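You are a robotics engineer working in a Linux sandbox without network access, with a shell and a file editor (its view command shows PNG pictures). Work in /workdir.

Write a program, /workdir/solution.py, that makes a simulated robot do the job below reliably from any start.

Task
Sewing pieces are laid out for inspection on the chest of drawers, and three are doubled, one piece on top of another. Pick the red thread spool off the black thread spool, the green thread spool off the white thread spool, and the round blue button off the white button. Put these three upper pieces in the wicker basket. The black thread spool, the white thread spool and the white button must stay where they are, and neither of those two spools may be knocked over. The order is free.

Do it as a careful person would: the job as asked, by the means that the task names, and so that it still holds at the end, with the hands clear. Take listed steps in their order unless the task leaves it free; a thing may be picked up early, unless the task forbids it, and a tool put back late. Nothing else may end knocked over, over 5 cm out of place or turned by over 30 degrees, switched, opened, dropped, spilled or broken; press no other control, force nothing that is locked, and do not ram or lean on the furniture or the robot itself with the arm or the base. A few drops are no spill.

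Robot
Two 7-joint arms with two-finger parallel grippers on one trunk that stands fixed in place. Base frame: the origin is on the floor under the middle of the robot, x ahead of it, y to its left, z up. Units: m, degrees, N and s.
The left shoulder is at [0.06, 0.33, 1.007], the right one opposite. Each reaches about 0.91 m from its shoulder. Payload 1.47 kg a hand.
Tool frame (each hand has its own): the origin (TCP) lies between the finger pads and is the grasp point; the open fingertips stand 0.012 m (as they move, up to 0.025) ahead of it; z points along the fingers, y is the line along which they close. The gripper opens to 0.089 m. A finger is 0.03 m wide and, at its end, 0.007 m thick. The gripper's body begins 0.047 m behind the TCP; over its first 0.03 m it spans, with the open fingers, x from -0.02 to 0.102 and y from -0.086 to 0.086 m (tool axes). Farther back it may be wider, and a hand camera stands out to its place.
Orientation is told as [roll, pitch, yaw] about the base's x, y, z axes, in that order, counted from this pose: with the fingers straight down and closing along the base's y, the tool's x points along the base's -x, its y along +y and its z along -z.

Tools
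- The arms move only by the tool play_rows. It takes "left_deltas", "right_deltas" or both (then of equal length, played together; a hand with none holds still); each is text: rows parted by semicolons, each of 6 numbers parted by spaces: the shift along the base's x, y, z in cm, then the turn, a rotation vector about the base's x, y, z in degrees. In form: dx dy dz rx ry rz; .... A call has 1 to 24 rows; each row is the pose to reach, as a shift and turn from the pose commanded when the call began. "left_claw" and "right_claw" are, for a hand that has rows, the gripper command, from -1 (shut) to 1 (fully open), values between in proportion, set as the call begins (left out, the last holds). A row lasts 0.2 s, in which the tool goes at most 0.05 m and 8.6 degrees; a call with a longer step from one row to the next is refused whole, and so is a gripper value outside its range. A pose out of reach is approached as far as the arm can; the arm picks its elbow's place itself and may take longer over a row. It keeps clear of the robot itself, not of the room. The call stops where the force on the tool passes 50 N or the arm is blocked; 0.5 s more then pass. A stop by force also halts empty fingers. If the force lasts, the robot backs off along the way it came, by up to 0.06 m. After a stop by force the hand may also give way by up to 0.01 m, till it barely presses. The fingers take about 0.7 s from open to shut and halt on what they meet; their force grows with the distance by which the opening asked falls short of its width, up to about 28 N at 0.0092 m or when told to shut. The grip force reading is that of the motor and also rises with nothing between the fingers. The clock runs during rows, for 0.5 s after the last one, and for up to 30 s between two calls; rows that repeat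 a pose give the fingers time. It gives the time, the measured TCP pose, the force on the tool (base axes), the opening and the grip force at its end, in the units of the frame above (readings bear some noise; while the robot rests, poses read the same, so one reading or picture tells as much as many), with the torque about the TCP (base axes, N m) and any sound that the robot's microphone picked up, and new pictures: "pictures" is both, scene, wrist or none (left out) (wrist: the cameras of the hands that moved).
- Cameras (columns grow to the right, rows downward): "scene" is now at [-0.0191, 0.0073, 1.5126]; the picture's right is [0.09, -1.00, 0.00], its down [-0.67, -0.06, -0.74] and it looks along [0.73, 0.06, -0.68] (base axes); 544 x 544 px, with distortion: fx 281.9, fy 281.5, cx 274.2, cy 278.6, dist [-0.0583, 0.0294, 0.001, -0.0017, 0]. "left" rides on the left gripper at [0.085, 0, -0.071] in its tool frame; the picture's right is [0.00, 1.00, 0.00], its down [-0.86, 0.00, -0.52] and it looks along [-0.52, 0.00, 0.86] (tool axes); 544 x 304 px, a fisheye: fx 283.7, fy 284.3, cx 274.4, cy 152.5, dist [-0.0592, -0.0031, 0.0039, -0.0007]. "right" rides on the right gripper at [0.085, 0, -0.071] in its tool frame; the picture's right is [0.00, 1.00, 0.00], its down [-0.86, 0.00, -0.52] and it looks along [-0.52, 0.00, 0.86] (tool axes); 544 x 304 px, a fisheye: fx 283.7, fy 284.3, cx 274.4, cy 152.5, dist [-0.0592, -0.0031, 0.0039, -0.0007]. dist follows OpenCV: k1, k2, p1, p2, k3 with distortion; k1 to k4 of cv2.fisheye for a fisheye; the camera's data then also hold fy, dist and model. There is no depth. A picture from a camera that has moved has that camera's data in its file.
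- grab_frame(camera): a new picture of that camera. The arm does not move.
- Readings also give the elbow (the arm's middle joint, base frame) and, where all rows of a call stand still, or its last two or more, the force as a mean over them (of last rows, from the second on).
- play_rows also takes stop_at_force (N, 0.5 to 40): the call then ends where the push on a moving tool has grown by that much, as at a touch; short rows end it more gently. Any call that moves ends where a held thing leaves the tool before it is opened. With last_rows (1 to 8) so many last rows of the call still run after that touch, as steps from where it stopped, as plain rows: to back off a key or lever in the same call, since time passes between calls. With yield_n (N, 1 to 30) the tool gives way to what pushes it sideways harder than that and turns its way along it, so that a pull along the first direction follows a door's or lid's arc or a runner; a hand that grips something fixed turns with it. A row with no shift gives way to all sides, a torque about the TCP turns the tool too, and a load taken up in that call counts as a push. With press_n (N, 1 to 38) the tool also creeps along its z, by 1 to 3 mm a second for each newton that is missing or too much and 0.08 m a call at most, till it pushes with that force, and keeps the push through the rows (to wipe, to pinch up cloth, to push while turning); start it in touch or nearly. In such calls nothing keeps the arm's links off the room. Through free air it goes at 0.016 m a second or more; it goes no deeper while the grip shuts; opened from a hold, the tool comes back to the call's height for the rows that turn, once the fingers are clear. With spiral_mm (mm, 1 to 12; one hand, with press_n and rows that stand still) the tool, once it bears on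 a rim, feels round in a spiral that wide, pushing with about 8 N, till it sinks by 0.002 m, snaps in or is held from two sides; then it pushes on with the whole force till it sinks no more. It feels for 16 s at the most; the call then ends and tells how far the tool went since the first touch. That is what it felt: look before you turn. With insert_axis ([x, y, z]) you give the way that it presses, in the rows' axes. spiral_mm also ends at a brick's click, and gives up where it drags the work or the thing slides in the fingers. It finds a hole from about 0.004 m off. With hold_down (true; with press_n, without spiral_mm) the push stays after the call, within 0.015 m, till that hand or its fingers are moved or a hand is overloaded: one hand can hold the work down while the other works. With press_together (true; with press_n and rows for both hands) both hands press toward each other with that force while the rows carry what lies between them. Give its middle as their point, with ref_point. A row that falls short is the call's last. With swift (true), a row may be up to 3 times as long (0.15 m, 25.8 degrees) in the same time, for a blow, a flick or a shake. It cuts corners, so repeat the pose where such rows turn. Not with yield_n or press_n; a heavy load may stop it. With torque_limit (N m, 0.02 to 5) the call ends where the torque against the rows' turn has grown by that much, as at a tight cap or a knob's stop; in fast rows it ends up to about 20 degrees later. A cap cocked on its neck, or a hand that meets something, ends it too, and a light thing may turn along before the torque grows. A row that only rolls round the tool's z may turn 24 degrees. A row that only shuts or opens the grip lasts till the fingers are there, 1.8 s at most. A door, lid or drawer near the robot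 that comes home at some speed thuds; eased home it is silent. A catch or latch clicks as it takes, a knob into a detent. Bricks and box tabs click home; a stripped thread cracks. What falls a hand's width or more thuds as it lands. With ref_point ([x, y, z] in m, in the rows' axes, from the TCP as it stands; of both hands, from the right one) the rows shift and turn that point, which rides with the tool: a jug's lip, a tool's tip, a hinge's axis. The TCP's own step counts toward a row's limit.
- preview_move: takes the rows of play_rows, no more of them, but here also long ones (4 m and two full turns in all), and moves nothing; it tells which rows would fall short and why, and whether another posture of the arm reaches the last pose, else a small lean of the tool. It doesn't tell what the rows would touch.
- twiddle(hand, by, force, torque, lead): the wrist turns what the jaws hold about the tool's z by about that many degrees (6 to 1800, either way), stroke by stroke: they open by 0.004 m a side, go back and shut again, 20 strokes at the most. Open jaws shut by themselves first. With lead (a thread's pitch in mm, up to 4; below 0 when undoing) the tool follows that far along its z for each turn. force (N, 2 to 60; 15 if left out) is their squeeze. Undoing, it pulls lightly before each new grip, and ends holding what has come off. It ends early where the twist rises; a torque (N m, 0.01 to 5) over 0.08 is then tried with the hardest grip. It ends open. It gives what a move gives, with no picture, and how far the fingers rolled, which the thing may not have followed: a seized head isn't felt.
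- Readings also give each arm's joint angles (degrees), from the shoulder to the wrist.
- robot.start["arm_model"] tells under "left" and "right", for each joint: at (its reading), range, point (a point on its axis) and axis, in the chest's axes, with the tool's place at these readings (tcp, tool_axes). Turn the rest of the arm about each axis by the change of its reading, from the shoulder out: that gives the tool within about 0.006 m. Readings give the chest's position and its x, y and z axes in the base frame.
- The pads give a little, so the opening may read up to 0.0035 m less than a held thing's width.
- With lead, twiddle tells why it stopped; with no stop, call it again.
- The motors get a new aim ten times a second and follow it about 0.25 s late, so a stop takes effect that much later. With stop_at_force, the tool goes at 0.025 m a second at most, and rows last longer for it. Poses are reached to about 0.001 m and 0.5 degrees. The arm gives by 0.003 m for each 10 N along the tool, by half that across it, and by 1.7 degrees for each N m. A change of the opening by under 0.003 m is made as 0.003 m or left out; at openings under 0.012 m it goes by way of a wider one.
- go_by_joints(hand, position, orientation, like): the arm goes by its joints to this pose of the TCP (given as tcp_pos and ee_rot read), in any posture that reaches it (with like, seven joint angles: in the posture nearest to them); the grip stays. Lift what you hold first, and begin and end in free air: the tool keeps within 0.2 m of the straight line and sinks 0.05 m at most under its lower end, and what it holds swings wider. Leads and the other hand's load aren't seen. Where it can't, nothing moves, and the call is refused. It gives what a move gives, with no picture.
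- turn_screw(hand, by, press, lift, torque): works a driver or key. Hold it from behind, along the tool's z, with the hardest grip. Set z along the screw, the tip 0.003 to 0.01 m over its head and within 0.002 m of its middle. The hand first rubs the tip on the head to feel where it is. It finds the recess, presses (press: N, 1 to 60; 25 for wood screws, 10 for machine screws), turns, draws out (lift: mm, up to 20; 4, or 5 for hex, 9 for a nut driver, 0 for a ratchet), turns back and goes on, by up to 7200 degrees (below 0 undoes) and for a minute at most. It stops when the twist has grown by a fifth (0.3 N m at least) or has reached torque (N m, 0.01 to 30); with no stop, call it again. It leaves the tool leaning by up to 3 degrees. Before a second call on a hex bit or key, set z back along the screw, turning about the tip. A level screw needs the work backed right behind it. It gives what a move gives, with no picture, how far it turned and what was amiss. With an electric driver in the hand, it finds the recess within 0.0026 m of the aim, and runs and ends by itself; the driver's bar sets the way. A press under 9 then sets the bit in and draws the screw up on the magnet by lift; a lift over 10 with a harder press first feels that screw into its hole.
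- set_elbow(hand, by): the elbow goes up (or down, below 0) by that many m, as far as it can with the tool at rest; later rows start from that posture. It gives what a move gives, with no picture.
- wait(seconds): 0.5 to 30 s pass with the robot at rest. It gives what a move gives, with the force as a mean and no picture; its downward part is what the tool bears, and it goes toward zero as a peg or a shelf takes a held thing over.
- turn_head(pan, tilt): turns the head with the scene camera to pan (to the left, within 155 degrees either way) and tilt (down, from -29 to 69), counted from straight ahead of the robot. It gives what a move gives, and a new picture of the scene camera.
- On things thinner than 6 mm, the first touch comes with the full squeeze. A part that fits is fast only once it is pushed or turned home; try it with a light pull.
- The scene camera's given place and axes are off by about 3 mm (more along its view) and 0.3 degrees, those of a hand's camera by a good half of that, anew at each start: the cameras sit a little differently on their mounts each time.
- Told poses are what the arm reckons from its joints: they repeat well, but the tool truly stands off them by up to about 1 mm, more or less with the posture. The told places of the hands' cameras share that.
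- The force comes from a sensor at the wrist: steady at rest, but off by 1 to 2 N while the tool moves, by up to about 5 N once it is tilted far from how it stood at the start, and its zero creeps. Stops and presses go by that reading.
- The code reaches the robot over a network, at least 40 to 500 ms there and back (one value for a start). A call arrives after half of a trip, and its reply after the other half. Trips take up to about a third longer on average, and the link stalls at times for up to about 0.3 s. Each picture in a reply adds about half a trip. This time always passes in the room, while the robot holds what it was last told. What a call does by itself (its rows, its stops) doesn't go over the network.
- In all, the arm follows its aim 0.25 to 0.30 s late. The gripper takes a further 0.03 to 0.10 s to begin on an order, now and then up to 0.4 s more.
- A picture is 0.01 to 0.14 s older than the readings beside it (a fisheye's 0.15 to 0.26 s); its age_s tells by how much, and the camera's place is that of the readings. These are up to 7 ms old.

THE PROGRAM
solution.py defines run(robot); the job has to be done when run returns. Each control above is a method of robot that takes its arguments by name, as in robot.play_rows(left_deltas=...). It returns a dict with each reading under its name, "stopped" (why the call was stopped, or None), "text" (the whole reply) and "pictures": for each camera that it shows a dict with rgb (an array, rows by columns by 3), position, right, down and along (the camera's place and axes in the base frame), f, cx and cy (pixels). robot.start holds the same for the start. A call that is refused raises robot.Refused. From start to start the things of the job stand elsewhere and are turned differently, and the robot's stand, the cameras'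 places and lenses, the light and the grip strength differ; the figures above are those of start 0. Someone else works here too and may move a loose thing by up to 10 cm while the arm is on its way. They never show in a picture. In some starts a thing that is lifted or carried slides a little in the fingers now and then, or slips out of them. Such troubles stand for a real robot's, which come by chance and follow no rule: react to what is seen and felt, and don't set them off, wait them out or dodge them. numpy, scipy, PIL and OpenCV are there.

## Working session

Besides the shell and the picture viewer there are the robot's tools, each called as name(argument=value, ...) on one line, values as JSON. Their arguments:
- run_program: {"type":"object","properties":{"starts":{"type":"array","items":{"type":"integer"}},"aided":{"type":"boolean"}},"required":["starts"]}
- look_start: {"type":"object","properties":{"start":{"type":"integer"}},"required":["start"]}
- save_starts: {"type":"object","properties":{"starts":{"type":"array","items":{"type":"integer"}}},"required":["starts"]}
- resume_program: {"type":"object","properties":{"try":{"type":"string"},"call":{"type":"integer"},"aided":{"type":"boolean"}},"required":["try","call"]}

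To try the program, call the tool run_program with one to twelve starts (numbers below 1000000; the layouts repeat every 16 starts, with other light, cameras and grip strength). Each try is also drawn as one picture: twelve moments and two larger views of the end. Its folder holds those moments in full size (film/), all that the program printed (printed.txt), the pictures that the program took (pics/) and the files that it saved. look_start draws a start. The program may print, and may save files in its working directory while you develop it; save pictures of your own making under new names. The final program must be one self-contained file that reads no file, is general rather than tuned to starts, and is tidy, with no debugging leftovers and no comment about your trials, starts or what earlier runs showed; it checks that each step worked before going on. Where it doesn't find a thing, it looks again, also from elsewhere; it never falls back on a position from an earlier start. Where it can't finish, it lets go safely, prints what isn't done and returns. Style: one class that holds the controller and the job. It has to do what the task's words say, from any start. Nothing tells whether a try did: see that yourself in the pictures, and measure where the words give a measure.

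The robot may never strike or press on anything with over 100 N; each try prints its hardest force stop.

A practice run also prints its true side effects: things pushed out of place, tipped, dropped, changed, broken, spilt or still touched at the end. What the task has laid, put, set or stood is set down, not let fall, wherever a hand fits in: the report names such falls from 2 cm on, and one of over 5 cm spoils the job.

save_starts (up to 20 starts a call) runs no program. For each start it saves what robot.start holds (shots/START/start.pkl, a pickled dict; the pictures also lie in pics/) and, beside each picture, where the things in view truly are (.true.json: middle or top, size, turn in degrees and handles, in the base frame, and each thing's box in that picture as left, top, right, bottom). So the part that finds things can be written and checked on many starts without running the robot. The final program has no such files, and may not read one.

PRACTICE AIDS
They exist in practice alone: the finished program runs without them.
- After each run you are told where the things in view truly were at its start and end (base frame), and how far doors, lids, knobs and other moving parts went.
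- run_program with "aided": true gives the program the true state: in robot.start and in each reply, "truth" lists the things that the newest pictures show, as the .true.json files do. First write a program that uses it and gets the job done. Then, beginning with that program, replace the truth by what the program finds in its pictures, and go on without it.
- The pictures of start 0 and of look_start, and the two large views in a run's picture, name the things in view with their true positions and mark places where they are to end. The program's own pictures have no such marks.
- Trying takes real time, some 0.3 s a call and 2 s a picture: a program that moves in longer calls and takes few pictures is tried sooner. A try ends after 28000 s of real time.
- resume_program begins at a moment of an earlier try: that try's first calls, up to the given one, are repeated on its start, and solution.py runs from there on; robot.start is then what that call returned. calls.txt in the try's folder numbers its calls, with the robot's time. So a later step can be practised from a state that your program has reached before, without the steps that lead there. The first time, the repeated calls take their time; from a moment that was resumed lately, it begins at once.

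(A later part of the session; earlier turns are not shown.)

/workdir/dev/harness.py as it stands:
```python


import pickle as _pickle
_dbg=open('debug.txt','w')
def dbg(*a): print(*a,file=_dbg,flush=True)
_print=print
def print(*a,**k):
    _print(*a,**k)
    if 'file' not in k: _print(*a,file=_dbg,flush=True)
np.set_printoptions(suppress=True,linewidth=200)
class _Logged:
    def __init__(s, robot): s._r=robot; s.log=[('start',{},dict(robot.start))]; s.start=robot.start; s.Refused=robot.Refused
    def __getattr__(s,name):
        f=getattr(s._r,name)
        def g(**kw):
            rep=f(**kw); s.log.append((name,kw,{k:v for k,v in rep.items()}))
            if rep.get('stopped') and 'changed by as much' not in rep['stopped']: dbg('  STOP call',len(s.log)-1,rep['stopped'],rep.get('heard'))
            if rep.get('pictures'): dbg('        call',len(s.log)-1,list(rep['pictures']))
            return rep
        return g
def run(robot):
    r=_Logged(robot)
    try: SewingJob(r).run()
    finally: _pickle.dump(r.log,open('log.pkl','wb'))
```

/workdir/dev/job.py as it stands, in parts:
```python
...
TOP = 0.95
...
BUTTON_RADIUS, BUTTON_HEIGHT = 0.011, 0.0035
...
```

```bash
cd /workdir; wc -l dev/job.py dev/harness.py; cat dev/job.py
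```

```text
  844 dev/job.py
   24 dev/harness.py
  868 total
"""Lifts the upper piece off three doubled sewing pieces and sets each down in the wicker basket.

A hand's pose is (x, y, z, heading, tilt): its fingers lean from straight down by `tilt` degrees
toward `heading`, they close level, and the hand's camera rides on the far, upper side.
The basket's pose is (x, y, turn). The upper pieces go by their colours.
"""
import itertools

import cv2
import numpy as np
from scipy.ndimage import binary_erosion
from scipy.optimize import minimize
from scipy.spatial.transform import Rotation

# The furniture and the things of the job (m).
TOP = 0.95
CHEST_X, CHEST_Y = (0.46, 0.94), (-0.60, 0.40)
SHELF_FRONT, SHELF_UNDERSIDE = 0.70, 1.385
SPOOL_RADIUS, SPOOL_HEIGHT = 0.014, 0.043
BUTTON_RADIUS, BUTTON_HEIGHT = 0.011, 0.0035
BASKET_RIM, BASKET_BASE = (0.130, 0.090), (0.110, 0.070)
RIM_LEVEL, PEG_LEVEL = TOP + 0.080, TOP + 0.018
UPPER = {"blue": "blue button", "red": "red thread spool", "green": "green thread spool"}
LOWER = {"blue": "white button", "red": "black thread spool", "green": "white thread spool"}

# The robot.
FULL_OPENING = 0.0888
FINGER_HALF_WIDTH = 0.015
WRIST_LENGTH, WRIST_OFFSET, ARM_LENGTH = 0.247, 0.076, 0.640
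FINGERS_DOWN = np.diag([-1.0, 1.0, -1.0])
PARK = {"left": (0.46, 0.33, 1.22, -35, 68), "right": (0.46, -0.37, 1.22, 32, 68)}
TRAVEL_LEVEL = RIM_LEVEL + 0.058

ROUNDS, ATTEMPTS = 16, 6


class SewingJob:
    def __init__(self, robot):
        self.robot = robot
        self.state = robot.start
        chest = np.array(robot.start["chest position"])
        self.shoulders = {hand: chest + robot.start["arm_model"][hand]["point"][0] for hand in PARK}
        self.cast = {}  # each camera's colour cast
        self.views = []  # the pictures taken since things were last touched
        self.basket = None
        self.clutter = None  # points on the other things that stand on the chest
        self.places = {}  # the middle of each upper piece that was found
        self.stored = set()  # the upper pieces that were seen in the basket
        self.uncovered = {}  # the upper face of each lower piece that was laid bare
        self.load = None  # the piece between the fingers
        self.missed = {colour: [] for colour in UPPER}  # the headings of grasps that came to nothing

    # ------------------------------------------------------------------ the job

    def run(self):
        attempts = dict.fromkeys(UPPER, 0)
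        self.unfold()
        for remaining in reversed(range(ROUNDS)):
            try:
                self.survey()
                waiting = [colour for colour in UPPER
                           if colour in self.places and colour not in self.stored and attempts[colour] < ATTEMPTS]
                if not (waiting and remaining):
                    break
                attempts[waiting[0]] += 1
                self.pick(waiting[0])
                self.put_in_basket()
            except (RuntimeError, self.robot.Refused) as setback:
                print(f"Setback: {setback}")
                self.recover()
        self.report()

    def report(self):
        faults = [f"the {UPPER[colour]} is not seen in the basket" for colour in UPPER if colour not in self.stored]
        faults += [f"the {LOWER[colour]} is not where it was" for colour, face in self.uncovered.items()
                   if self.is_bare(face)]
        print(f"Not done: {'; '.join(faults)}." if faults else "Done: all three upper pieces are in the basket.")

    def survey(self):
        """Finds the basket, the clutter and the pieces; looks from elsewhere for what it misses."""
        self.move_hands(PARK, opening=dict.fromkeys(PARK, FULL_OPENING), pictures="both")
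        overview = self.views[-3:]
        self.basket = self.find_basket(overview)
        if self.basket is None and not self.search(self.chest_viewpoints(), self.basket_shows):
            raise RuntimeError("the basket is not found")
        self.clutter = self.find_clutter(overview)
        self.places = {}
        if not self.pieces_show():
            self.search(self.basket_viewpoints() + self.chest_viewpoints(), self.pieces_show)
        dbg("survey", self.state["time"], self.basket.round(3), {k: v.round(4) for k, v in self.places.items()}, self.stored)

    def search(self, viewpoints, found):
        """Looks from one viewpoint after another till `found` says so, and parks the hands again."""
        success = False
        for hand, pose in viewpoints:
            self.move_hands({**PARK, hand: pose}, pictures="wrist")
            success = found()
            if success:
                break
        self.move_hands(PARK)
        return success

    def basket_viewpoints(self):
        over = [np.array([*self.basket[:2], RIM_LEVEL + 0.16, self.bearing("left", self.basket) + turn, 50])
                for turn in (0, 35, -35)]
        poses = [self.shifted(pose, back=0.08) for pose in over]
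        return [("left", pose) for pose in poses if self.room(pose, FULL_OPENING, self.obstacles()) > 0.02]

    @staticmethod
    def chest_viewpoints():
        return [("left", (0.60, 0.25, 1.20, -10, 55)), ("left", (0.52, 0.05, 1.20, -20, 45)),
                ("right", (0.52, -0.20, 1.20, 10, 45)), ("right", (0.60, -0.38, 1.20, 0, 55))]

    def basket_shows(self):
        self.basket = self.find_basket(self.views[-2:])
        return self.basket is not None

    def pieces_show(self):
        """Updates the places of the upper pieces; tells whether all are accounted for."""
        for colour in UPPER.keys() - self.places.keys():
            place = self.find_in_basket(colour)
            if place is not None:
                self.stored.add(colour)
            elif colour not in self.stored:
                place = self.find_on_chest(colour)
            if place is not None:
                self.places[colour] = place
        return len(self.stored | self.places.keys()) == len(UPPER)

    def pick(self, colour):
        """Goes over a piece, measures it from there, grips it and lifts it."""
        piece = self.piece_at(colour, self.places[colour])
        hand, grasp = self.plan_grasp(piece)
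        self.approach(hand, piece, grasp)
        if colour != "blue" and not piece["stacked"] and self.measure_lying(piece):
            before, (hand, grasp) = hand, self.plan_grasp(piece)
            if hand != before:
                self.move_hands(PARK)
            self.approach(hand, piece, grasp)
        grasp = self.aim(piece, grasp, 0.018)
        self.missed[colour].append(grasp[3])
        if colour == "blue":
            self.feel_button_height(hand, piece, grasp)
        elif piece["turn"] is None:
            self.move(hand, grasp, step=0.02, pictures="wrist")
            grasp = self.aim(piece, grasp, 0.008)
            self.move(hand, grasp, step=0.005)
        else:
            self.move(hand, self.shifted(grasp, up=0.035), step=0.02, pictures="wrist")
            grasp = self.aim(piece, grasp, 0.008)
            if self.touch_down(hand, grasp, 2.5, step=0.004) and self.pose(hand)[2] > grasp[2] + 0.004:
                raise RuntimeError(f"the fingers met something beside the {UPPER[colour]}")
        self.take(hand, piece, grasp)
        self.missed[colour] = []

    def approach(self, hand, piece, grasp):
        dbg("pick", piece["colour"], hand, grasp.round(3), piece["stacked"], piece["turn"])
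        self.travel(hand, self.hover(hand, grasp), self.opening(piece, grasp))
        seen = self.find_basket(self.views[-2:])
        if seen is not None and self.basket_shift(seen) > 0.025:
            raise RuntimeError("the basket was moved")

    def feel_button_height(self, hand, piece, grasp):
        """Touches the chest astride the button, and from there sets the fingers to the button's height."""
        expected = TOP + self.finger_depth(grasp[4], self.opening(piece, grasp))
        self.move(hand, self.at_level(grasp, expected + 0.012), step=0.02)
        if not self.touch_down(hand, self.at_level(grasp, expected - 0.005), 2.5):
            raise RuntimeError("the fingers did not reach the chest")
        error = self.pose(hand)[2] - expected
        dbg("touch", round(error, 4))
        if abs(error) > 0.002:
            raise RuntimeError("the fingers met something beside the button")
        for _ in range(5):
            if abs(self.pose(hand)[2] - grasp[2] - error) < 0.0004:
                break
            self.move(hand, self.shifted(grasp, up=error))
        dbg("level", round(self.pose(hand)[2] - grasp[2] - error, 4))

    def take(self, hand, piece, grasp):
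        """Grips the piece and lifts it; checks that it is held and that the one under it stayed."""
        colour, width = piece["colour"], self.width(piece, grasp)
        self.views = []
        self.grip(hand, width - 0.012)
        dbg("gripped", self.state[hand + "_gripper_width"], self.state[hand + "_contact_force"], (self.pose(hand) - grasp).round(4))
        if abs(self.state[hand + "_gripper_width"] - width) > 0.005:
            self.grip(hand, self.opening(piece, grasp))
            raise RuntimeError(f"the fingers did not close on the {UPPER[colour]}")
        self.load = dict(piece, hand=hand, grasp=grasp, width=width)
        del self.places[colour]
        if piece["stacked"]:
            self.uncovered.setdefault(colour, piece["middle"] - [0, 0, piece["height"] / 2])
        self.move(hand, self.shifted(grasp, up=0.015), step=0.005)
        self.move(hand, self.hover(hand, grasp), step=0.025, pictures="wrist")
        self.check_load()
        if colour == "blue" and piece["stacked"] and self.is_bare(self.uncovered[colour]):
            raise RuntimeError("the white button came along")

    def put_in_basket(self):
        """Carries the load over the basket, lowers it till it touches and lets go."""
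        load, hand, blocked = self.load, self.load["hand"], []
        for _ in range(ATTEMPTS):
            drop = self.plan_drop(hand, load, load["grasp"], blocked)[1]
            if drop is None:
                break
            over = self.at_level(drop, TRAVEL_LEVEL)
            self.travel(hand, over, load["width"])
            self.check_load()
            if not self.basket_is_in_place(hand, over):
                continue
            dbg("drop", drop.round(3), self.basket.round(3))
            self.views = []
            if not self.touch_down(hand, self.shifted(drop, up=0.012), 3.0, step=0.005):
                self.touch_down(hand, self.shifted(drop, up=-0.012), 1.5)
            dbg("set down", round(self.pose(hand)[2] - drop[2], 4))
            self.check_load()
            if self.pose(hand)[2] < drop[2] + 0.018:
                self.let_go()
                self.move(hand, over, step=0.02, pictures="wrist")
                return
            blocked.append(drop[:2])
            self.move(hand, over, step=0.02)
        raise RuntimeError(f"no way into the basket is found for the {UPPER[load['colour']]}")

    def basket_is_in_place(self, hand, over):
        """Measures the basket again from over it, or else from farther back; tells whether it is where it was."""
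        seen = self.find_basket(self.views[-2:])
        if seen is None:
            self.move_hands({**PARK, hand: self.shifted(np.array([*over[:4], 50]), back=0.06, up=0.04)}, pictures="wrist")
            self.basket = self.find_basket(self.views[-2:], otherwise=self.basket)
            return False
        if self.basket_shift(seen) > 0.014:
            dbg("basket moved", (seen - self.basket).round(3))
            self.basket = seen
            return False
        return True

    def is_loaded(self):
        return self.load is not None and self.state[self.load["hand"] + "_gripper_width"] > self.load["width"] - 0.007

    def check_load(self):
        if not self.is_loaded():
            raise RuntimeError(f"the {UPPER[self.load['colour']]} slipped out of the fingers")

    def let_go(self):
        self.grip(self.load["hand"], self.load["width"] + 0.014)
        self.load = None

    def recover(self):
        """Brings the hands up clear of everything, and puts back what one of them still holds."""
        self.rise()
        if self.is_loaded():
            hand, grasp = self.load["hand"], self.load["grasp"]
            self.play({hand: self.hover(hand, grasp)}, step=0.03)
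            self.play({hand: self.shifted(grasp, up=0.025)}, step=0.02)
            self.touch_down(hand, self.shifted(grasp, up=-0.002), 1.5)
            self.let_go()
            self.rise()
        self.load = None
        self.views = []

    def rise(self):
        for hand in PARK:
            pose = self.pose(hand)
            if pose[2] < TRAVEL_LEVEL - 0.005:
                self.play({hand: self.above(hand, pose)}, step=0.02)

    # ------------------------------------------------------------------ planning

    def piece_at(self, colour, place):
        """Describes the piece at this place as an upright cylinder; one that lies is later given a turn."""
        if colour == "blue":
            radius, height = BUTTON_RADIUS, BUTTON_HEIGHT
            stacked = np.hypot(*(place - self.uncovered.get(colour, place))[:2]) < BUTTON_RADIUS
        else:
            radius, height, stacked = SPOOL_RADIUS, SPOOL_HEIGHT, place[2] > TOP + SPOOL_HEIGHT
        middle = np.array([*place[:2], TOP + height * (1.5 if stacked else 0.5)])
        return dict(colour=colour, middle=middle, radius=radius, height=height, stacked=stacked, turn=None)

    @staticmethod
    def circle(radius, count=16):
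        angles = np.linspace(0, 2 * np.pi, count, endpoint=False)
        return radius * np.c_[np.cos(angles), np.sin(angles), np.zeros(count)]

    def rims(self, piece):
        """Points round the two ends of a piece."""
        points = np.vstack([self.circle(piece["radius"]) + [0, 0, end * piece["height"]] for end in (-0.5, 0.5)])
        if piece["turn"] is not None:
            points = Rotation.from_euler("yz", [90, piece["turn"]], degrees=True).apply(points)
        return piece["middle"] + points

    def width(self, piece, pose):
        """The piece's size along the line on which the fingers close."""
        end_to_end = piece["turn"] is not None and 45 < (pose[3] - piece["turn"]) % 180 < 135
        return piece["height"] if end_to_end else 2 * piece["radius"]

    def opening(self, piece, pose):
        return self.width(piece, pose) + (0.012 if piece["colour"] == "blue" else 0.022)

    def grasp_pose(self, piece, heading, tilt):
        """The pose in which the closed pads hold the piece and nothing under it."""
        pose = np.array([*piece["middle"], heading, tilt])
        if piece["colour"] != "blue" and piece["turn"] is None:
            return self.shifted(pose, up=SPOOL_HEIGHT / 2 - 0.005)
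        width, sin, cos = self.width(piece, pose), np.sin(np.radians(tilt)), np.cos(np.radians(tilt))
        if piece["turn"] is not None:
            pose[2] = TOP + 0.002 + self.finger_depth(tilt, width)
< truncated lines 311-589 >
...OL_HEIGHT), 1500e-6, 330e-6
        seen = [self.sightings(view, colour) for view in self.views]

        def match(point, sighting):
            origin, direction, angle = sighting
            distance = (point - origin) @ direction
            miss, area = np.linalg.norm(point - origin - distance * direction), angle * distance ** 2
            return (miss, area) if miss < 0.008 + 0.005 * distance and wanted / 4 < area < largest else None

        best = 0, None
        for first, second in itertools.combinations(seen, 2):
            for pair in itertools.product(first, second):
                if abs(pair[0][1] @ pair[1][1]) > np.cos(np.radians(12)):
                    continue
                point = self.meeting_point(pair)
                if not (self.over_chest(point) and all(match(point, sighting) for sighting in pair)):
                    continue
                support = [sighting for view in seen for sighting in view if match(point, sighting)]
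                misses, areas = np.array([match(point, sighting) for sighting in support]).T
                point = self.meeting_point(support)
                score = np.sum(1 - misses / 0.02)
                if levels[0] < point[2] < levels[1] and areas.max() > wanted and score > best[0]:
                    best = score, point
        return best[1]

    def find_in_basket(self, colour):
        """Where the largest patch of the piece's colour lies that is seen down through the basket's mouth, or None."""
        level, least = (PEG_LEVEL, 40e-6) if colour == "blue" else (PEG_LEVEL + 0.018, 120e-6)
        best = least, None
        for view in self.views:
            for origin, direction, angle in self.sightings(view, colour):
                place = self.at_height(origin, direction, level)
                area = angle * np.sum((place - origin) ** 2)
                if direction[2] < -0.55 and area > best[0] and self.over_basket(self.at_height(origin, direction, RIM_LEVEL)):
                    best = area, place
        return best[1]

    @staticmethod
    def over_chest(point):
        return CHEST_X[0] < point[0] < CHEST_X[1] and CHEST_Y[0] < point[1] < CHEST_Y[1]

    def is_bare(self, face):
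        """Whether a view shows the chest's wood where this face of a piece should be."""
        return any(self.sample(view, self.mask(view, "wood") & ~view["hidden"], face + self.circle(0.006)).mean() > 0.7
                   for view in self.views)

    def closest_view(self, point):
        return min(self.views[-2:][::-1], key=lambda view: np.linalg.norm(point - view["position"]))

    def aim(self, piece, grasp, span):
        """Measures the piece in a close view and returns the grasp moved onto it."""
        turn = piece["turn"]
        if not (self.measure_upright(piece, span) if turn is None else self.measure_lying(piece)):
            raise RuntimeError(f"the {UPPER[piece['colour']]} is not where it was seen")
        change = 0 if turn is None else (piece["turn"] - turn + 90) % 180 - 90
        if abs(change) > 20:
            raise RuntimeError(f"the {UPPER[piece['colour']]} has rolled")
        return self.grasp_pose(piece, grasp[3] + change, grasp[4])

    def measure_upright(self, piece, span):
        """Moves the piece's middle under the best level circle of its size nearby; tells whether there is one."""
        cell, radius, face = 0.0005, piece["radius"], piece["middle"] + [0, 0, piece["height"] / 2]
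        view, shifts, cells = self.closest_view(face), int(span / cell), int((span + radius + 0.003) / cell)
        grid = self.level_grid(face, cells, cell)
        logs, coloured = self.sample(view, view["logs"], grid), self.sample(view, self.mask(view, piece["colour"]), grid)

        def window(patch, offset):
            row, column = cells - shifts + np.round(offset[:2] / cell).astype(int)
            return patch[row:row + 2 * shifts + 1, column:column + 2 * shifts + 1]

        contrasts = [np.linalg.norm(window(logs, way * (radius - 0.001)) - window(logs, way * (radius + 0.001)), axis=2)
                     for way in self.circle(1, 48)]
        score = np.tanh(np.array(contrasts) / 0.6).mean(axis=0)
        if piece["colour"] == "blue":
            score *= np.mean([window(coloured, offset) for offset in self.circle(0.007)], axis=0) > 0.4
        piece["middle"] = piece["middle"] + [*(np.array(np.unravel_index(score.argmax(), score.shape)) - shifts) * cell, 0]
        dbg("    aim", self.state["time"], piece["middle"].round(4), round(float(score.max()), 2))
        return score.max() > 0.35

    def measure_lying(self, piece):
        """Takes the middle and turn of a spool whose thread shows from above; tells whether it does."""
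        cell, middle = 0.001, np.array([*piece["middle"][:2], TOP + SPOOL_RADIUS])
        view, grid = self.closest_view(middle), self.level_grid(middle, 40, cell)
        thread = (self.sample(view, self.mask(view, piece["colour"]), grid) > 0.5).astype(np.uint8)
        _, labels = cv2.connectedComponents(cv2.morphologyEx(thread, cv2.MORPH_CLOSE, np.ones((7, 7), np.uint8)))
        points = grid[labels == np.bincount(labels[labels > 0], minlength=2)[1:].argmax() + 1]
        dbg("    lying area", len(points))
        if len(points) * cell ** 2 < 450e-6:
            return False
        x, y = np.linalg.eigh(np.cov(points[:, :2].T))[1][:, 1]
        piece.update(middle=points.mean(axis=0), turn=np.degrees(np.arctan2(y, x)))
        dbg("    lying", piece["middle"].round(4), round(piece["turn"], 1))
        return True

    # ------------------------------------------------------------------ finding the basket and the clutter

    @staticmethod
    def from_basket(basket, local):
        cos, sin = np.cos(np.radians(basket[2])), np.sin(np.radians(basket[2]))
        return basket[:2] + local @ np.array([[cos, sin], [-sin, cos]])

    def basket_outline(self, basket, share=1.0, inset=0.0):
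        """Points round the basket's wall, at a share of its height."""
        half = np.array(BASKET_BASE) + share * np.subtract(BASKET_RIM, BASKET_BASE) - inset
        circle = self.circle(1, 96)[:, :2]
        local = half * circle / (circle ** 10).sum(axis=1, keepdims=True) ** 0.1
        return np.c_[self.from_basket(basket, local), np.full(len(local), TOP + share * (RIM_LEVEL - TOP))]

    def basket_shift(self, basket):
        """How far the ends of a basket in this pose lie from where they were."""
        turn = (basket[2] - self.basket[2] + 90) % 180 - 90
        return np.hypot(np.linalg.norm(basket[:2] - self.basket[:2]), np.radians(turn) * BASKET_RIM[0])

    def over_basket(self, point):
        mouth = self.basket_outline(self.basket, inset=0.010)[:, :2].astype(np.float32)
        return cv2.pointPolygonTest(mouth, (float(point[0]), float(point[1])), False) > 0

    def basket_mask(self, view, basket, margin=0.0):
        shell = [self.basket_outline(basket, share, inset - margin)[::2] for share, inset in ((0, 0), (0.92, 0), (1, 0.005))]
        inside = np.zeros(view["red"].shape, np.uint8)
        return cv2.fillConvexPoly(inside, self.silhouette(view, np.vstack(shell)), 1) > 0

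    @staticmethod
    def wicker(view):
        """+1 where a view shows rough, straw-coloured stuff, -1 where something else, 0 behind the hands."""
        light = view["logs"].mean(axis=2)
        rough = cv2.GaussianBlur(np.abs(light - cv2.GaussianBlur(light, (0, 0), 2.5)), (0, 0), 3) > 0.035
        straw = (cv2.GaussianBlur(view["blue"], (0, 0), 1.2) < -0.33) & (view["red"] > 0.05) & (view["red"] < 0.42)
        disc = cv2.getStructuringElement(cv2.MORPH_ELLIPSE, (9, 9))
        mask = cv2.morphologyEx((straw & rough).astype(np.uint8), cv2.MORPH_CLOSE, disc)
        return np.where(view["hidden"], 0, cv2.morphologyEx(mask, cv2.MORPH_OPEN, disc).astype(np.int8) * 2 - 1)

    def find_basket(self, views, otherwise=None):
        """The basket's pose whose silhouette covers the wicker in the views best, if it does so well."""
        maps = [self.wicker(view) for view in views]
        scales = [((view["position"][2] - RIM_LEVEL) / view["along"][2] / view["f"]) ** 2 for view in views]

        def covered(basket):
            """The wicker's and the other things' area within the silhouettes, in square metres."""
            shown = [signs[self.basket_mask(view, basket)] for view, signs in zip(views, maps)]
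            return np.dot(scales, [[np.count_nonzero(signs > 0), np.count_nonzero(signs < 0)] for signs in shown])

        def misfit(basket):
            return covered(basket) @ [-1, 1]

        seeds = [] if self.basket is None else [self.basket]
        for view, signs in zip(views, maps):
            _, _, stats, centres = cv2.connectedComponentsWithStats((signs > 0).astype(np.uint8))
            for centre in centres[1:][stats[1:, cv2.CC_STAT_AREA] > 800]:
                point = self.at_height(np.array(view["position"]), self.ray(view, centre), TOP + 0.05)
                if self.over_chest(point):
                    seeds += [np.array([*point[:2], turn]) for turn in range(0, 180, 30)]
        fits = [minimize(misfit, seed, method="Nelder-Mead", options=dict(
            initial_simplex=seed + np.vstack([np.zeros(3), np.diag([0.02, 0.02, 12])]), maxfev=90))
            for seed in sorted(seeds, key=misfit)[:3]]
        if not fits:
            return otherwise
        basket = min(fits, key=lambda fit: fit.fun).x
        wicker, other = covered(basket)
        dbg("    basket", basket.round(4), round(wicker, 4), round(other / (wicker + 1e-9), 3))
        return basket if wicker > 0.011 and other < 0.3 * wicker else otherwise

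    def find_clutter(self, views):
        """Points on the columns that rise from the chest as far as no view shows its wood through them."""
        axes = np.arange(*CHEST_X, 0.008), np.arange(*CHEST_Y, 0.008), TOP + np.arange(0.004, 0.23, 0.012)
        grid = np.stack(np.meshgrid(*axes, indexing="ij"), axis=-1)
        wood, other = 0, 0
        for view in views:
            shown = ~(view["hidden"] | self.basket_mask(view, self.basket, margin=0.01))
            wood = wood + (self.sample(view, self.mask(view, "wood") & shown, grid) > 0.5)
            other = other + (self.sample(view, ~self.mask(view, "wood") & shown, grid[:, :, 0]) > 0.5)
        bare = np.flatnonzero((wood[..., 0] >= 2).sum(axis=0) > 10)
        on_chest = np.isin(np.arange(len(axes[1])), np.arange(bare.min(initial=999) + 1, bare.max(initial=0)))
        solid = np.logical_and.accumulate(wood == 0, axis=2) & ((other >= 2) & on_chest)[..., None]
        solid[..., 0] &= solid[..., 1]
        return grid[solid & ~binary_erosion(solid)]

    # ------------------------------------------------------------------ moving

    def measured_axes(self, hand):
        return Rotation.from_euler("xyz", self.state[hand + "_ee_rot"], degrees=True).as_matrix() @ FINGERS_DOWN

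    def pose(self, hand):
        """The measured pose; the heading counts from the side through which the wrist can turn."""
        axes = self.measured_axes(hand)
        heading = np.arctan2(axes[0, 1], -axes[1, 1])
        tilt = np.arctan2(axes[0, 2] * np.cos(heading) + axes[1, 2] * np.sin(heading), -axes[2, 2])
        least = -240 if hand == "left" else -120
        return np.array([*self.state[hand + "_tcp_pos"], (np.degrees(heading) - least) % 360 + least, np.degrees(tilt)])

    def note(self, reply):
        self.state = reply
        self.views += [self.develop(camera, reply) for camera in reply["pictures"]]

    def play(self, goals, step=0.04, opening=None, pictures=None, touch=None):
        """Moves the hands straight to their goal poses; returns why they were stopped, or None."""
        while True:
            ways = {hand: np.array(goal) - self.pose(hand) for hand, goal in goals.items()}
            needed = int(np.ceil(max(max(np.linalg.norm(way[:3]) / step, np.linalg.norm(way[3:]) / 7, 1)
                                     for way in ways.values())))
            count = min(needed, 22)
            arguments = {} if touch is None else {"stop_at_force": touch}
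            for hand, way in ways.items():
                start, axes = self.pose(hand), self.measured_axes(hand)
                rows = []
                for share in np.arange(1, count + 1) / needed:
                    turn = Rotation.from_matrix(self.tool_axes(start + share * way) @ axes.T).as_rotvec(degrees=True)
                    rows.append(" ".join(f"{value:.3f}" for value in (*(100 * share * way[:3]), *turn)))
                arguments[hand + "_deltas"] = ";".join(rows + rows[-1:] * (2 if pictures else 1))
            for hand, width in (opening or {}).items():
                arguments[hand + "_claw"] = self.claw(width)
            if pictures and count == needed:
                arguments["pictures"] = pictures
            self.note(self.robot.play_rows(**arguments))
            stuck = all(np.linalg.norm(goals[hand][:3] - self.pose(hand)[:3]) > np.linalg.norm(way[:3]) - step
                        for hand, way in ways.items())
            if self.state["stopped"] or count == needed or stuck:
                return self.state["stopped"]

    def move_hands(self, goals, **options):
        stopped = self.play(goals, **options)
        if stopped:
            raise RuntimeError(stopped)
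        for hand, goal in goals.items():
            error = np.abs(self.pose(hand) - goal)
            if error[:3].max() > 0.004 or error[3:].max() > 3:
                raise RuntimeError(f"the {hand} hand did not get to where it was sent")

    def move(self, hand, goal, **options):
        self.move_hands({hand: goal}, **options)

    def travel(self, hand, goal, opening):
        """Takes one hand across the chest, and a picture with each hand when it is there."""
        step, opening_order = (0.03, None) if self.load else (0.04, {hand: opening})
        via = self.plan_way(self.pose(hand), goal, opening)
        if not np.allclose(via, goal):
            dbg("    via", via.round(3))
            self.move(hand, via, step=step, opening=opening_order)
        self.move_hands({**PARK, hand: goal}, step=step, opening=opening_order, pictures="wrist")

    def touch_down(self, hand, goal, force, step=0.0015):
        """Moves the hand gently toward a pose; tells whether it was stopped before."""
        return self.play({hand: goal}, step=step, touch=force) is not None

    @staticmethod
    def claw(opening):
        return float(np.clip(2 * opening / FULL_OPENING - 1, -1, 1))

    def grip(self, hand, opening):
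        rows = ";".join(["0 0 0 0 0 0"] * 4)
        self.note(self.robot.play_rows(**{hand + "_deltas": rows, hand + "_claw": self.claw(opening)}))

    def unfold(self):
        """Takes the hands apart, halfway round to their working posture, and turns the head to the chest."""
        self.play({"left": (0.38, 0.30, 1.24, -100, 0), "right": (0.38, -0.34, 1.24, 100, 0)})
        self.robot.turn_head(pan=0, tilt=38)


def run(robot):
    SewingJob(robot).run()
```

```bash
cd /workdir; cat dev/harness.py; cat dev/sheet.py; cat dev/calls.py; cat dev/moved.py; ls runs
```

```text
import pickle as _pickle
_dbg=open('debug.txt','w')
def dbg(*a): print(*a,file=_dbg,flush=True)
_print=print
def print(*a,**k):
    _print(*a,**k)
    if 'file' not in k: _print(*a,file=_dbg,flush=True)
np.set_printoptions(suppress=True,linewidth=200)
class _Logged:
    def __init__(s, robot): s._r=robot; s.log=[('start',{},dict(robot.start))]; s.start=robot.start; s.Refused=robot.Refused
    def __getattr__(s,name):
        f=getattr(s._r,name)
        def g(**kw):
            rep=f(**kw); s.log.append((name,kw,{k:v for k,v in rep.items()}))
            if rep.get('stopped') and 'changed by as much' not in rep['stopped']: dbg('  STOP call',len(s.log)-1,rep['stopped'],rep.get('heard'))
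            if rep.get('pictures'): dbg('        call',len(s.log)-1,list(rep['pictures']))
            return rep
        return g
def run(robot):
    r=_Logged(robot)
    try: SewingJob(r).run()
    finally: _pickle.dump(r.log,open('log.pkl','wb'))
import sys,pickle,numpy as np,cv2,glob
def log(run): return pickle.load(open(glob.glob(f'/workdir/runs/{run}')[0]+'/log.pkl','rb'))
def sheet(items,name,cols=3,k=1.0):
    ims=[]
    for label,rgb in items:
        im=np.zeros((304,544,3),np.uint8)
        if rgb.shape[0]>304: rgb=rgb[120:424]
        im[:rgb.shape[0],:rgb.shape[1]]=rgb[...,::-1]
        cv2.putText(im,label,(4,16),0,0.55,(0,255,255),1,cv2.LINE_AA); ims.append(im)
    while len(ims)%cols: ims.append(np.zeros_like(ims[0]))
    S=np.vstack([np.hstack(ims[i:i+cols]) for i in range(0,len(ims),cols)])
    cv2.imwrite('/workdir/dev/'+name,cv2.resize(S,None,fx=k,fy=k,interpolation=cv2.INTER_AREA))
if __name__=='__main__':
    L=log(sys.argv[1]); sel=[int(a) for a in sys.argv[2:]]
    items=[(f'{i} {c}',p['rgb']) for i,(n,k,r) in enumerate(L) if not sel or i in sel for c,p in r.get('pictures',{}).items()]
    sheet(items[:15],'sheet.png')
import sys,numpy as np
from sheet import log
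L=log(sys.argv[1]); a,b=int(sys.argv[2]),int(sys.argv[3]); hand=sys.argv[4] if len(sys.argv)>4 else 'left'; name=sys.argv[5] if len(sys.argv)>5 else 'button'
for i in range(a,min(b+1,len(L))):
    n,k,r=L[i]
    if hand+'_tcp_pos' not in r: print(i,n); continue
    T=r.get('truth',[]); T=T['things'] if isinstance(T,dict) else T
    tcp=np.array(r[hand+'_tcp_pos'])
    near=[t['centre'] for t in T if t['name']==name and np.hypot(*(np.array(t['centre'])-tcp)[:2])<0.09]
    print(i,r['time'],r[hand+'_tcp_pos'],r[hand+'_ee_rot'],'w',r[hand+'_gripper_width'],r[hand+'_grasp_force'],'F',r[hand+'_contact_force'],'STOP' if r['stopped'] else '',r.get('heard',''),near)
import sys,glob,os,numpy as np
from sheet import log
for run in sorted(sum([glob.glob(f'/workdir/runs/{p}_*') for p in sys.argv[1:]],[])):
    run=os.path.basename(run); L=log(run); seen={}
    for i,(n,k,r) in enumerate(L):
        T=r.get('truth',[]); T=T['things'] if isinstance(T,dict) else T
        for t in T:
            if t['name'] in('button','thread spool') or 'peg' in t['name'] and 'basket' not in t['name']: continue
            seen.setdefault(t['name'],[]).append((i,t['centre']))
    out=[(n,c[0],c[-1]) for n,c in seen.items() if np.ptp([p for _,p in c],axis=0).max()>0.004 and n not in('lid',) and 'drawer' not in n]
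    if out: print(run,out)
002_start0
003_start0
004_start0
005_start1
005_start2
007_start0
007_start1
007_start2
007_start4
008_start0
008_start1
008_start2
008_start3
008_start4
008_start5
009_start0
009_start1
009_start2
010_start10
010_start11
010_start12
010_start13
010_start14
010_start15
010_start2
010_start6
010_start7
010_start8
010_start9
```

```bash
cd /workdir; sed -n 300,595p dev/job.py
```

```text
        """The pose in which the closed pads hold the piece and nothing under it."""
        pose = np.array([*piece["middle"], heading, tilt])
        if piece["colour"] != "blue" and piece["turn"] is None:
            return self.shifted(pose, up=SPOOL_HEIGHT / 2 - 0.005)
        width, sin, cos = self.width(piece, pose), np.sin(np.radians(tilt)), np.cos(np.radians(tilt))
        if piece["turn"] is not None:
            pose[2] = TOP + 0.002 + self.finger_depth(tilt, width)
            return self.shifted(pose, back=(pose[2] - piece["middle"][2]) * sin / cos)
        # The fingertips' edge passes the button's middle at the level of its underside.
        edge = piece["middle"][2] - BUTTON_HEIGHT / 2 - 0.0002
        lowest = TOP + (0.0004 if piece["stacked"] else -0.0004)
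        to_corner = np.clip((edge - lowest) / sin, 0.006, FINGER_HALF_WIDTH)
        pose[2] = max(edge - to_corner * sin, lowest) + self.finger_depth(tilt, width)
        return self.shifted(pose, back=self.finger_reach(width) * sin - (FINGER_HALF_WIDTH - to_corner) * cos)

    def above(self, hand, pose):
        """The pose lifted to where it passes over the basket, and tilted further if the arm needs that."""
        lifted = self.at_level(pose, TRAVEL_LEVEL)
        while self.spare_reach(hand, lifted) < 0.02 and lifted[4] < pose[4] + 20:
            lifted[4] += 2
        return lifted

    def hover(self, hand, grasp):
        """The pose from which the camera looks down on what is to be grasped."""
        return self.above(hand, self.shifted(grasp, back=0.03 if grasp[4] > 25 else 0))

    def plan_grasp(self, piece):
        """The hand and pose that take the piece with the most room and can also bring it into the basket."""
        obstacles = self.obstacles(without=piece)
        if piece["colour"] == "blue":
            tilts, liked, leeway = (2, 4, 6, 8, 12, 16, 20), 2, 4 if piece["stacked"] else 1
        else:
            tilts, liked, leeway = range(15, 56, 5), 35 if piece["turn"] is None else 20, 10
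        best = np.inf, None, None
        for hand in PARK:
            bearing = self.bearing(hand, piece["middle"])
            turns = np.arange(-60, 61, 15) if piece["turn"] is None else (piece["turn"] - bearing) % 90 - [0, 90]
            options = []
            for turn, tilt in itertools.product(turns, tilts):
                grasp = self.grasp_pose(piece, bearing + turn, tilt)
                way = grasp, self.hover(hand, grasp)
                spare = min(self.spare_reach(hand, pose) for pose in way)
                if spare > 0:
                    room = min(self.room(pose, self.opening(piece, grasp), obstacles) for pose in way)
                    again = sum(abs((grasp[3] - heading + 90) % 180 - 90) < 20 for heading in self.missed[piece["colour"]])
                    cost = self.crowding(room) + self.strain(spare, turn) + abs(tilt - liked) / leeway + 6 * again
                    options.append((cost, grasp))
            if options:
                cost, grasp = min(options, key=lambda option: option[0])
                cost += self.plan_drop(hand, piece, grasp)[0] + (2 if hand == "right" else 0)
                dbg("   ", hand, round(cost, 2), grasp.round(3))
                if cost < best[0]:
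                    best = cost, hand, grasp
        if best[1] is None:
            raise RuntimeError(f"no hand can bring the {UPPER[piece['colour']]} to the basket")
        return best[1:]

    def plan_drop(self, hand, piece, grasp, blocked=()):
        """The cost and the pose of the best place to set the piece down in the basket."""
        obstacles, width = self.obstacles(without=piece), self.width(piece, grasp)
        held = (self.rims(piece) - grasp[:3]) @ self.tool_axes(grasp)
        taken = [place[:2] for colour, place in self.places.items() if colour in self.stored] + list(blocked)
        upright = piece["colour"] != "blue" and piece["turn"] is None
        options = []
        for along, across in itertools.product((-0.06, -0.045, -0.025, 0, 0.025, 0.045, 0.06), (-0.03, 0, 0.03)):
            spot = self.from_basket(self.basket, np.array([along, across]))
            if any(np.hypot(*(spot - other)) < 0.035 for other in taken):
                continue
            if piece["colour"] == "blue":
                spot_cost = np.hypot(along, across) / 0.05
            else:
                near, middle = (np.hypot(*(point - self.shoulders[hand][:2])) for point in (spot, self.basket[:2]))
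                spot_cost = abs(abs(along) - 0.05) / 0.04 + (0.06 + middle - near) / 0.08
            for turn, tilt in itertools.product((-30, -15, 0, 15, 30), range(10, 51, 5)):
                pose = np.array([0, 0, 0, self.bearing(hand, spot) + turn, tilt], float)
                hanging = held @ self.tool_axes(pose).T
                pose[:2] = spot - hanging.mean(axis=0)[:2]
                pose[2] = PEG_LEVEL + max(-hanging[:, 2].min(), self.finger_depth(tilt, width))
                spare = self.spare_reach(hand, self.at_level(pose, TRAVEL_LEVEL))
                if spare > 0:
                    lean = (grasp[4] - tilt) / (12 if upright else 25)
                    options.append((spot_cost + self.strain(spare, turn) + lean ** 2, pose))
        best = np.inf, None
        for cost, pose in sorted(options, key=lambda option: option[0]):
            if cost >= best[0]:
                break
            cost += self.crowding(min(self.room(self.at_level(pose, level), width + 0.014, obstacles)
                                      for level in (pose[2], TRAVEL_LEVEL)))
            if cost < best[0]:
                best = cost, pose
        return best

    def plan_way(self, start, goal, opening):
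        """A pose to go by, so that the hand has room and its load does not pass over a spool."""
        obstacles = self.obstacles()
        spools = [top for top in self.spool_tops() if self.load and not self.over_basket(top)
                  and np.hypot(*(top - self.load["middle"])[:2]) > SPOOL_RADIUS]
        options = []
        for share, back in [(1, 0), *itertools.product((0.25, 0.5), (0.03, 0.06, 0.09))]:
            via = start + share * (goal - start) - [back, 0, 0, 0, 0]
            poses = np.vstack([np.linspace(start, via, 9), np.linspace(via, goal, 9)])
            room = min(self.room(pose, opening, obstacles) for pose in poses)
            aside = min([np.hypot(*(poses[:, :2] - top[:2]).T).min() for top in spools], default=1)
            cost = (max(0.015 - room, 0) / 0.003) ** 2 + (max(0.045 - aside, 0) / 0.01) ** 2 + back / 0.04
            if not back or via[0] > CHEST_X[0] + 0.08:
                options.append((cost, via))
        return min(options, key=lambda option: option[0])[1]

    @staticmethod
    def crowding(room):
        return (max(0.022 - room, 0) / 0.005) ** 2 if room > 0.003 else np.inf

    @staticmethod
    def strain(spare, turn):
        return (max(0.025 - spare, 0) / 0.015) ** 2 + (turn / 30) ** 2

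    def spool_tops(self, without=None):
        tops = [place + [0, 0, SPOOL_HEIGHT / 2] for colour, place in self.places.items() if colour not in (without, "blue")]
        return tops + [face for colour, face in self.uncovered.items() if colour != "blue"]

    def obstacles(self, without=None):
        """Points on the basket's walls, the shelf, the clutter and the pieces, save one piece and what is under it."""
        things = [self.clutter]
        things += [self.circle(SPOOL_RADIUS + 0.002) + [*top[:2], level]
                   for top in self.spool_tops() for level in np.arange(top[2], TOP, -0.01)]
        if "blue" in self.uncovered:
            things.append(self.circle(BUTTON_RADIUS / 3) + self.uncovered["blue"])
        things = np.vstack(things)
        if without:
            own = without["radius"] + 0.008 if without["turn"] is None else without["height"] * 0.7
            things = things[np.hypot(*(things - without["middle"])[:, :2].T) > own]
        walls = [self.basket_outline(self.basket, share, inset) for share in np.linspace(0.1, 1, 10) for inset in (0, 0.012)]
        shelf = list(itertools.product((SHELF_FRONT, SHELF_FRONT + 0.04), np.arange(*CHEST_Y, 0.02), [SHELF_UNDERSIDE]))
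        return np.vstack([things, *walls, shelf])

    def hand_boxes(self, opening):
        """One half of the hand as boxes (least and greatest corner) in its tool frame."""
        half, tip = opening / 2, self.finger_reach(opening)
        return np.array([
            [(-0.015, half, tip - 0.015), (0.015, half + 0.007, tip)],  # fingertip
            [(-0.016, half, tip - 0.040), (0.016, half + 0.014, tip - 0.015)],  # finger
            [(-0.018, half, tip - 0.056), (0.018, half + 0.025, tip - 0.040)],  # knuckle
            [(-0.020, 0, tip - 0.066), (0.020, half + 0.040, tip - 0.056)],  # linkage
            [(-0.020, 0, tip - 0.100), (0.020, half + 0.052, tip - 0.066)],  # linkage
            [(-0.038, 0, -0.160), (0.038, 0.054, -0.062)],  # body
            [(-0.060, 0, -0.125), (-0.030, 0.020, -0.078)],  # box on its back
            [(0.030, 0, -0.125), (0.110, 0.020, -0.047)],  # camera
            [(-0.045, 0, -0.290), (0.045, 0.060, -0.150)],  # wrist
            [(-0.120, 0, -0.295), (0, 0.070, -0.200)],  # end of the forearm
            [(-0.015, 0, -0.035), (0.015, half, 0.020)],  # between the fingers
        ])

    def room(self, pose, opening, obstacles):
        """The least distance between the hand and the obstacles, up to a few centimetres."""
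        boxes = self.hand_boxes(opening)
        local = (obstacles - pose[:3]) @ self.tool_axes(pose)
        local[:, 1] = np.abs(local[:, 1])
        local = local[np.all((local > boxes.min(axis=(0, 1)) - 0.03) & (local < boxes.max(axis=(0, 1)) + 0.03), axis=1)]
        gaps = np.maximum(np.maximum(boxes[:, :1] - local, local - boxes[:, 1:]), 0)
        return np.sqrt((gaps ** 2).sum(axis=2).min(initial=0.03 ** 2))

    def spare_reach(self, hand, pose):
        along = self.tool_axes(pose)[:, 2]
        arm = pose[:3] - WRIST_LENGTH * along - self.shoulders[hand]
        across = np.sqrt(arm @ arm - (arm @ along) ** 2)
        return ARM_LENGTH - np.hypot(arm @ along, across - WRIST_OFFSET)

    def bearing(self, hand, point):
        x, y = point[:2] - self.shoulders[hand][:2]
        return np.degrees(np.arctan2(y, x))

    @staticmethod
    def finger_reach(opening):
        """How far the fingertips stand ahead of the TCP: they swing on 5 cm links."""
        return np.sqrt(0.05 ** 2 - (opening / 2 - 0.01) ** 2) - 0.0249

    def finger_depth(self, tilt, opening):
        """How far the fingers' lowest corner lies under the TCP."""
        tilt = np.radians(tilt)
        return self.finger_reach(opening) * np.cos(tilt) + FINGER_HALF_WIDTH * np.sin(tilt)

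    @staticmethod
    def shifted(pose, back=0.0, up=0.0):
        heading = np.radians(pose[3])
        return pose + [-back * np.cos(heading), -back * np.sin(heading), up, 0, 0]

    @staticmethod
    def at_level(pose, level):
        return np.array([*pose[:2], level, *pose[3:]])

    @staticmethod
    def tool_axes(pose):
        (cos, level), (sin, lean) = np.cos(np.radians(pose[3:])), np.sin(np.radians(pose[3:]))
        return np.array([[cos * level, sin, cos * lean], [sin * level, -cos, sin * lean], [lean, 0, -level]])

    # ------------------------------------------------------------------ pictures

    def develop(self, camera, reply):
        """Makes a view of a picture: log colour ratios, balanced by the chest's wood, and where the hands hide things."""
        view = dict(reply["pictures"][camera], camera=camera)
        logs = np.log(cv2.GaussianBlur(view["rgb"].astype(np.float32), (0, 0), 0.7) + 6)
        red, blue = logs[..., 0] - logs[..., 1], logs[..., 2] - logs[..., 1]
        if camera not in self.cast:
            grid = np.array(list(itertools.product(np.arange(*CHEST_X, 0.01), np.arange(*CHEST_Y, 0.01), [TOP])))
            reds, blues = self.sample(view, red, grid), self.sample(view, blue, grid)
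            wood = (reds > 0.35) & (reds + blues > 0.15)
            self.cast[camera] = (np.median(reds[wood]) - 0.59, np.median(blues[wood]) + 0.24) if wood.sum() > 200 else (0, 0)
        hidden = np.zeros(red.shape, np.uint8)
        for hand in PARK:
            boxes = self.hand_boxes(self.state[hand + "_gripper_width"])[:4 if hand == camera else -1]
            for box, side in itertools.product(boxes, (1, -1)):
                corners = np.array(list(itertools.product(*box.T))) * [1, side, 1]
                corners = self.state[hand + "_tcp_pos"] + corners @ self.measured_axes(hand).T
                if np.all((corners - view["position"]) @ view["along"] > 0.01):
                    cv2.fillConvexPoly(hidden, self.silhouette(view, corners), 1)
        return dict(view, logs=logs, red=red - self.cast[camera][0], blue=blue - self.cast[camera][1], hidden=hidden > 0)

    @staticmethod
    def lens(view):
        matrix = np.array([[view["f"], 0, view["cx"]], [0, view["fy"], view["cy"]], [0, 0, 1.0]])
        return matrix, np.array(view["dist"], float), np.array([view["right"], view["down"], view["along"]], float)

    def project(self, view, points):
        matrix, distortion, axes = self.lens(view)
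        local = (np.reshape(points, (-1, 1, 3)) - view["position"]) @ axes.T
        local[..., 2] = np.maximum(local[..., 2], 1e-3)
        model = cv2.fisheye if view["model"] == "fisheye" else cv2
        pixels = model.projectPoints(local, np.zeros(3), np.zeros(3), matrix, distortion)[0]
        return pixels.reshape(np.shape(points)[:-1] + (2,))

    def ray(self, view, pixel):
        matrix, distortion, axes = self.lens(view)
        model = cv2.fisheye if view["model"] == "fisheye" else cv2
        direction = np.append(model.undistortPoints(np.array([[pixel]], float), matrix, distortion), 1) @ axes
        return direction / np.linalg.norm(direction)

    @staticmethod
    def at_height(origin, direction, level):
        return origin + direction * (level - origin[2]) / min(direction[2], -1e-6)

    def sample(self, view, image, points):
        """What an image that belongs to a view shows at these points of the room; 0 outside the picture."""
        pixels = self.project(view, points).astype(np.float32).reshape(len(points), -1, 2)
        values = cv2.remap(image.astype(np.float32), pixels, None, cv2.INTER_LINEAR)
        return values.reshape(points.shape[:-1] + image.shape[2:])

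    def silhouette(self, view, points):
        return cv2.convexHull(np.round(self.project(view, points)).astype(np.int32))

    @staticmethod
    def level_grid(centre, cells, cell):
        steps = np.arange(-cells, cells + 1) * cell
        return centre + np.dstack([*np.meshgrid(steps, steps, indexing="ij"), np.zeros((len(steps),) * 2)])

    @staticmethod
    def mask(view, colour):
        red, blue = view["red"], view["blue"]
        if colour == "wood":
            return (red > 0.36) & (red < 0.85) & (red + blue > 0.12)
        if colour == "red":
            return red > 0.95
        if colour == "green":
            return (red < -0.12) & (blue < -0.25)
        return (blue - red > 0.25) & (blue > 0.12)

    # ------------------------------------------------------------------ finding the pieces

    def sightings(self, view, colour):
        """The patches of a colour in a view, as (camera position, direction, solid angle)."""
        mask = self.mask(view, colour).astype(np.uint8)
        mask = cv2.morphologyEx(mask, cv2.MORPH_CLOSE, np.ones((3, 3), np.uint8))
        _, _, stats, centres = cv2.connectedComponentsWithStats(mask)
        return [(np.array(view["position"]), self.ray(view, centre), area / view["f"] ** 2)
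                for area, centre in zip(stats[1:, cv2.CC_STAT_AREA], centres[1:]) if area >= 8]

    @staticmethod
    def meeting_point(sightings):
        projectors = [np.eye(3) - np.outer(direction, direction) for _, direction, _ in sightings]
        return np.linalg.solve(sum(projectors), sum(p @ s[0] for p, s in zip(projectors, sightings)))

    def find_on_chest(self, colour):
        """Where patches of the piece's colour and size in two or more views meet over the chest, or None."""
        if colour == "blue":
            levels, largest, wanted = (TOP - 0.004, TOP + 0.014), 650e-6, 170e-6
        else:
            levels, largest, wanted = (TOP + 0.008, TOP + 2 * SPOOL_HEIGHT), 1500e-6, 330e-6
        seen = [self.sightings(view, colour) for view in self.views]

        def match(point, sighting):
            origin, direction, angle = sighting
            distance = (point - origin) @ direction
            miss, area = np.linalg.norm(point - origin - distance * direction), angle * distance ** 2
            return (miss, area) if miss < 0.008 + 0.005 * distance and wanted / 4 < area < largest else None

        best = 0, None
        for first, second in itertools.combinations(seen, 2):
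```

```bash
cd /workdir; python3 - <<'E'
s=open('dev/job.py').read()
s=s.replace('''        # The fingertips' edge passes the button's middle at the level of its underside.
        edge = piece["middle"][2] - BUTTON_HEIGHT / 2 - 0.0002
        lowest = TOP + (0.0004 if piece["stacked"] else -0.0004)
''','''        # The fingertips' edge passes the button's middle at about the level of its underside.
        edge = piece["middle"][2] - BUTTON_HEIGHT / 2 + 0.0003
        lowest = TOP + (0.0004 if piece["stacked"] else -0.0002)
''')
open('dev/job.py','w').write(s)
E
cat dev/job.py dev/harness.py > solution.py; python3 -c "import ast;ast.parse(open('solution.py').read())"
```

```text
(no output)
```

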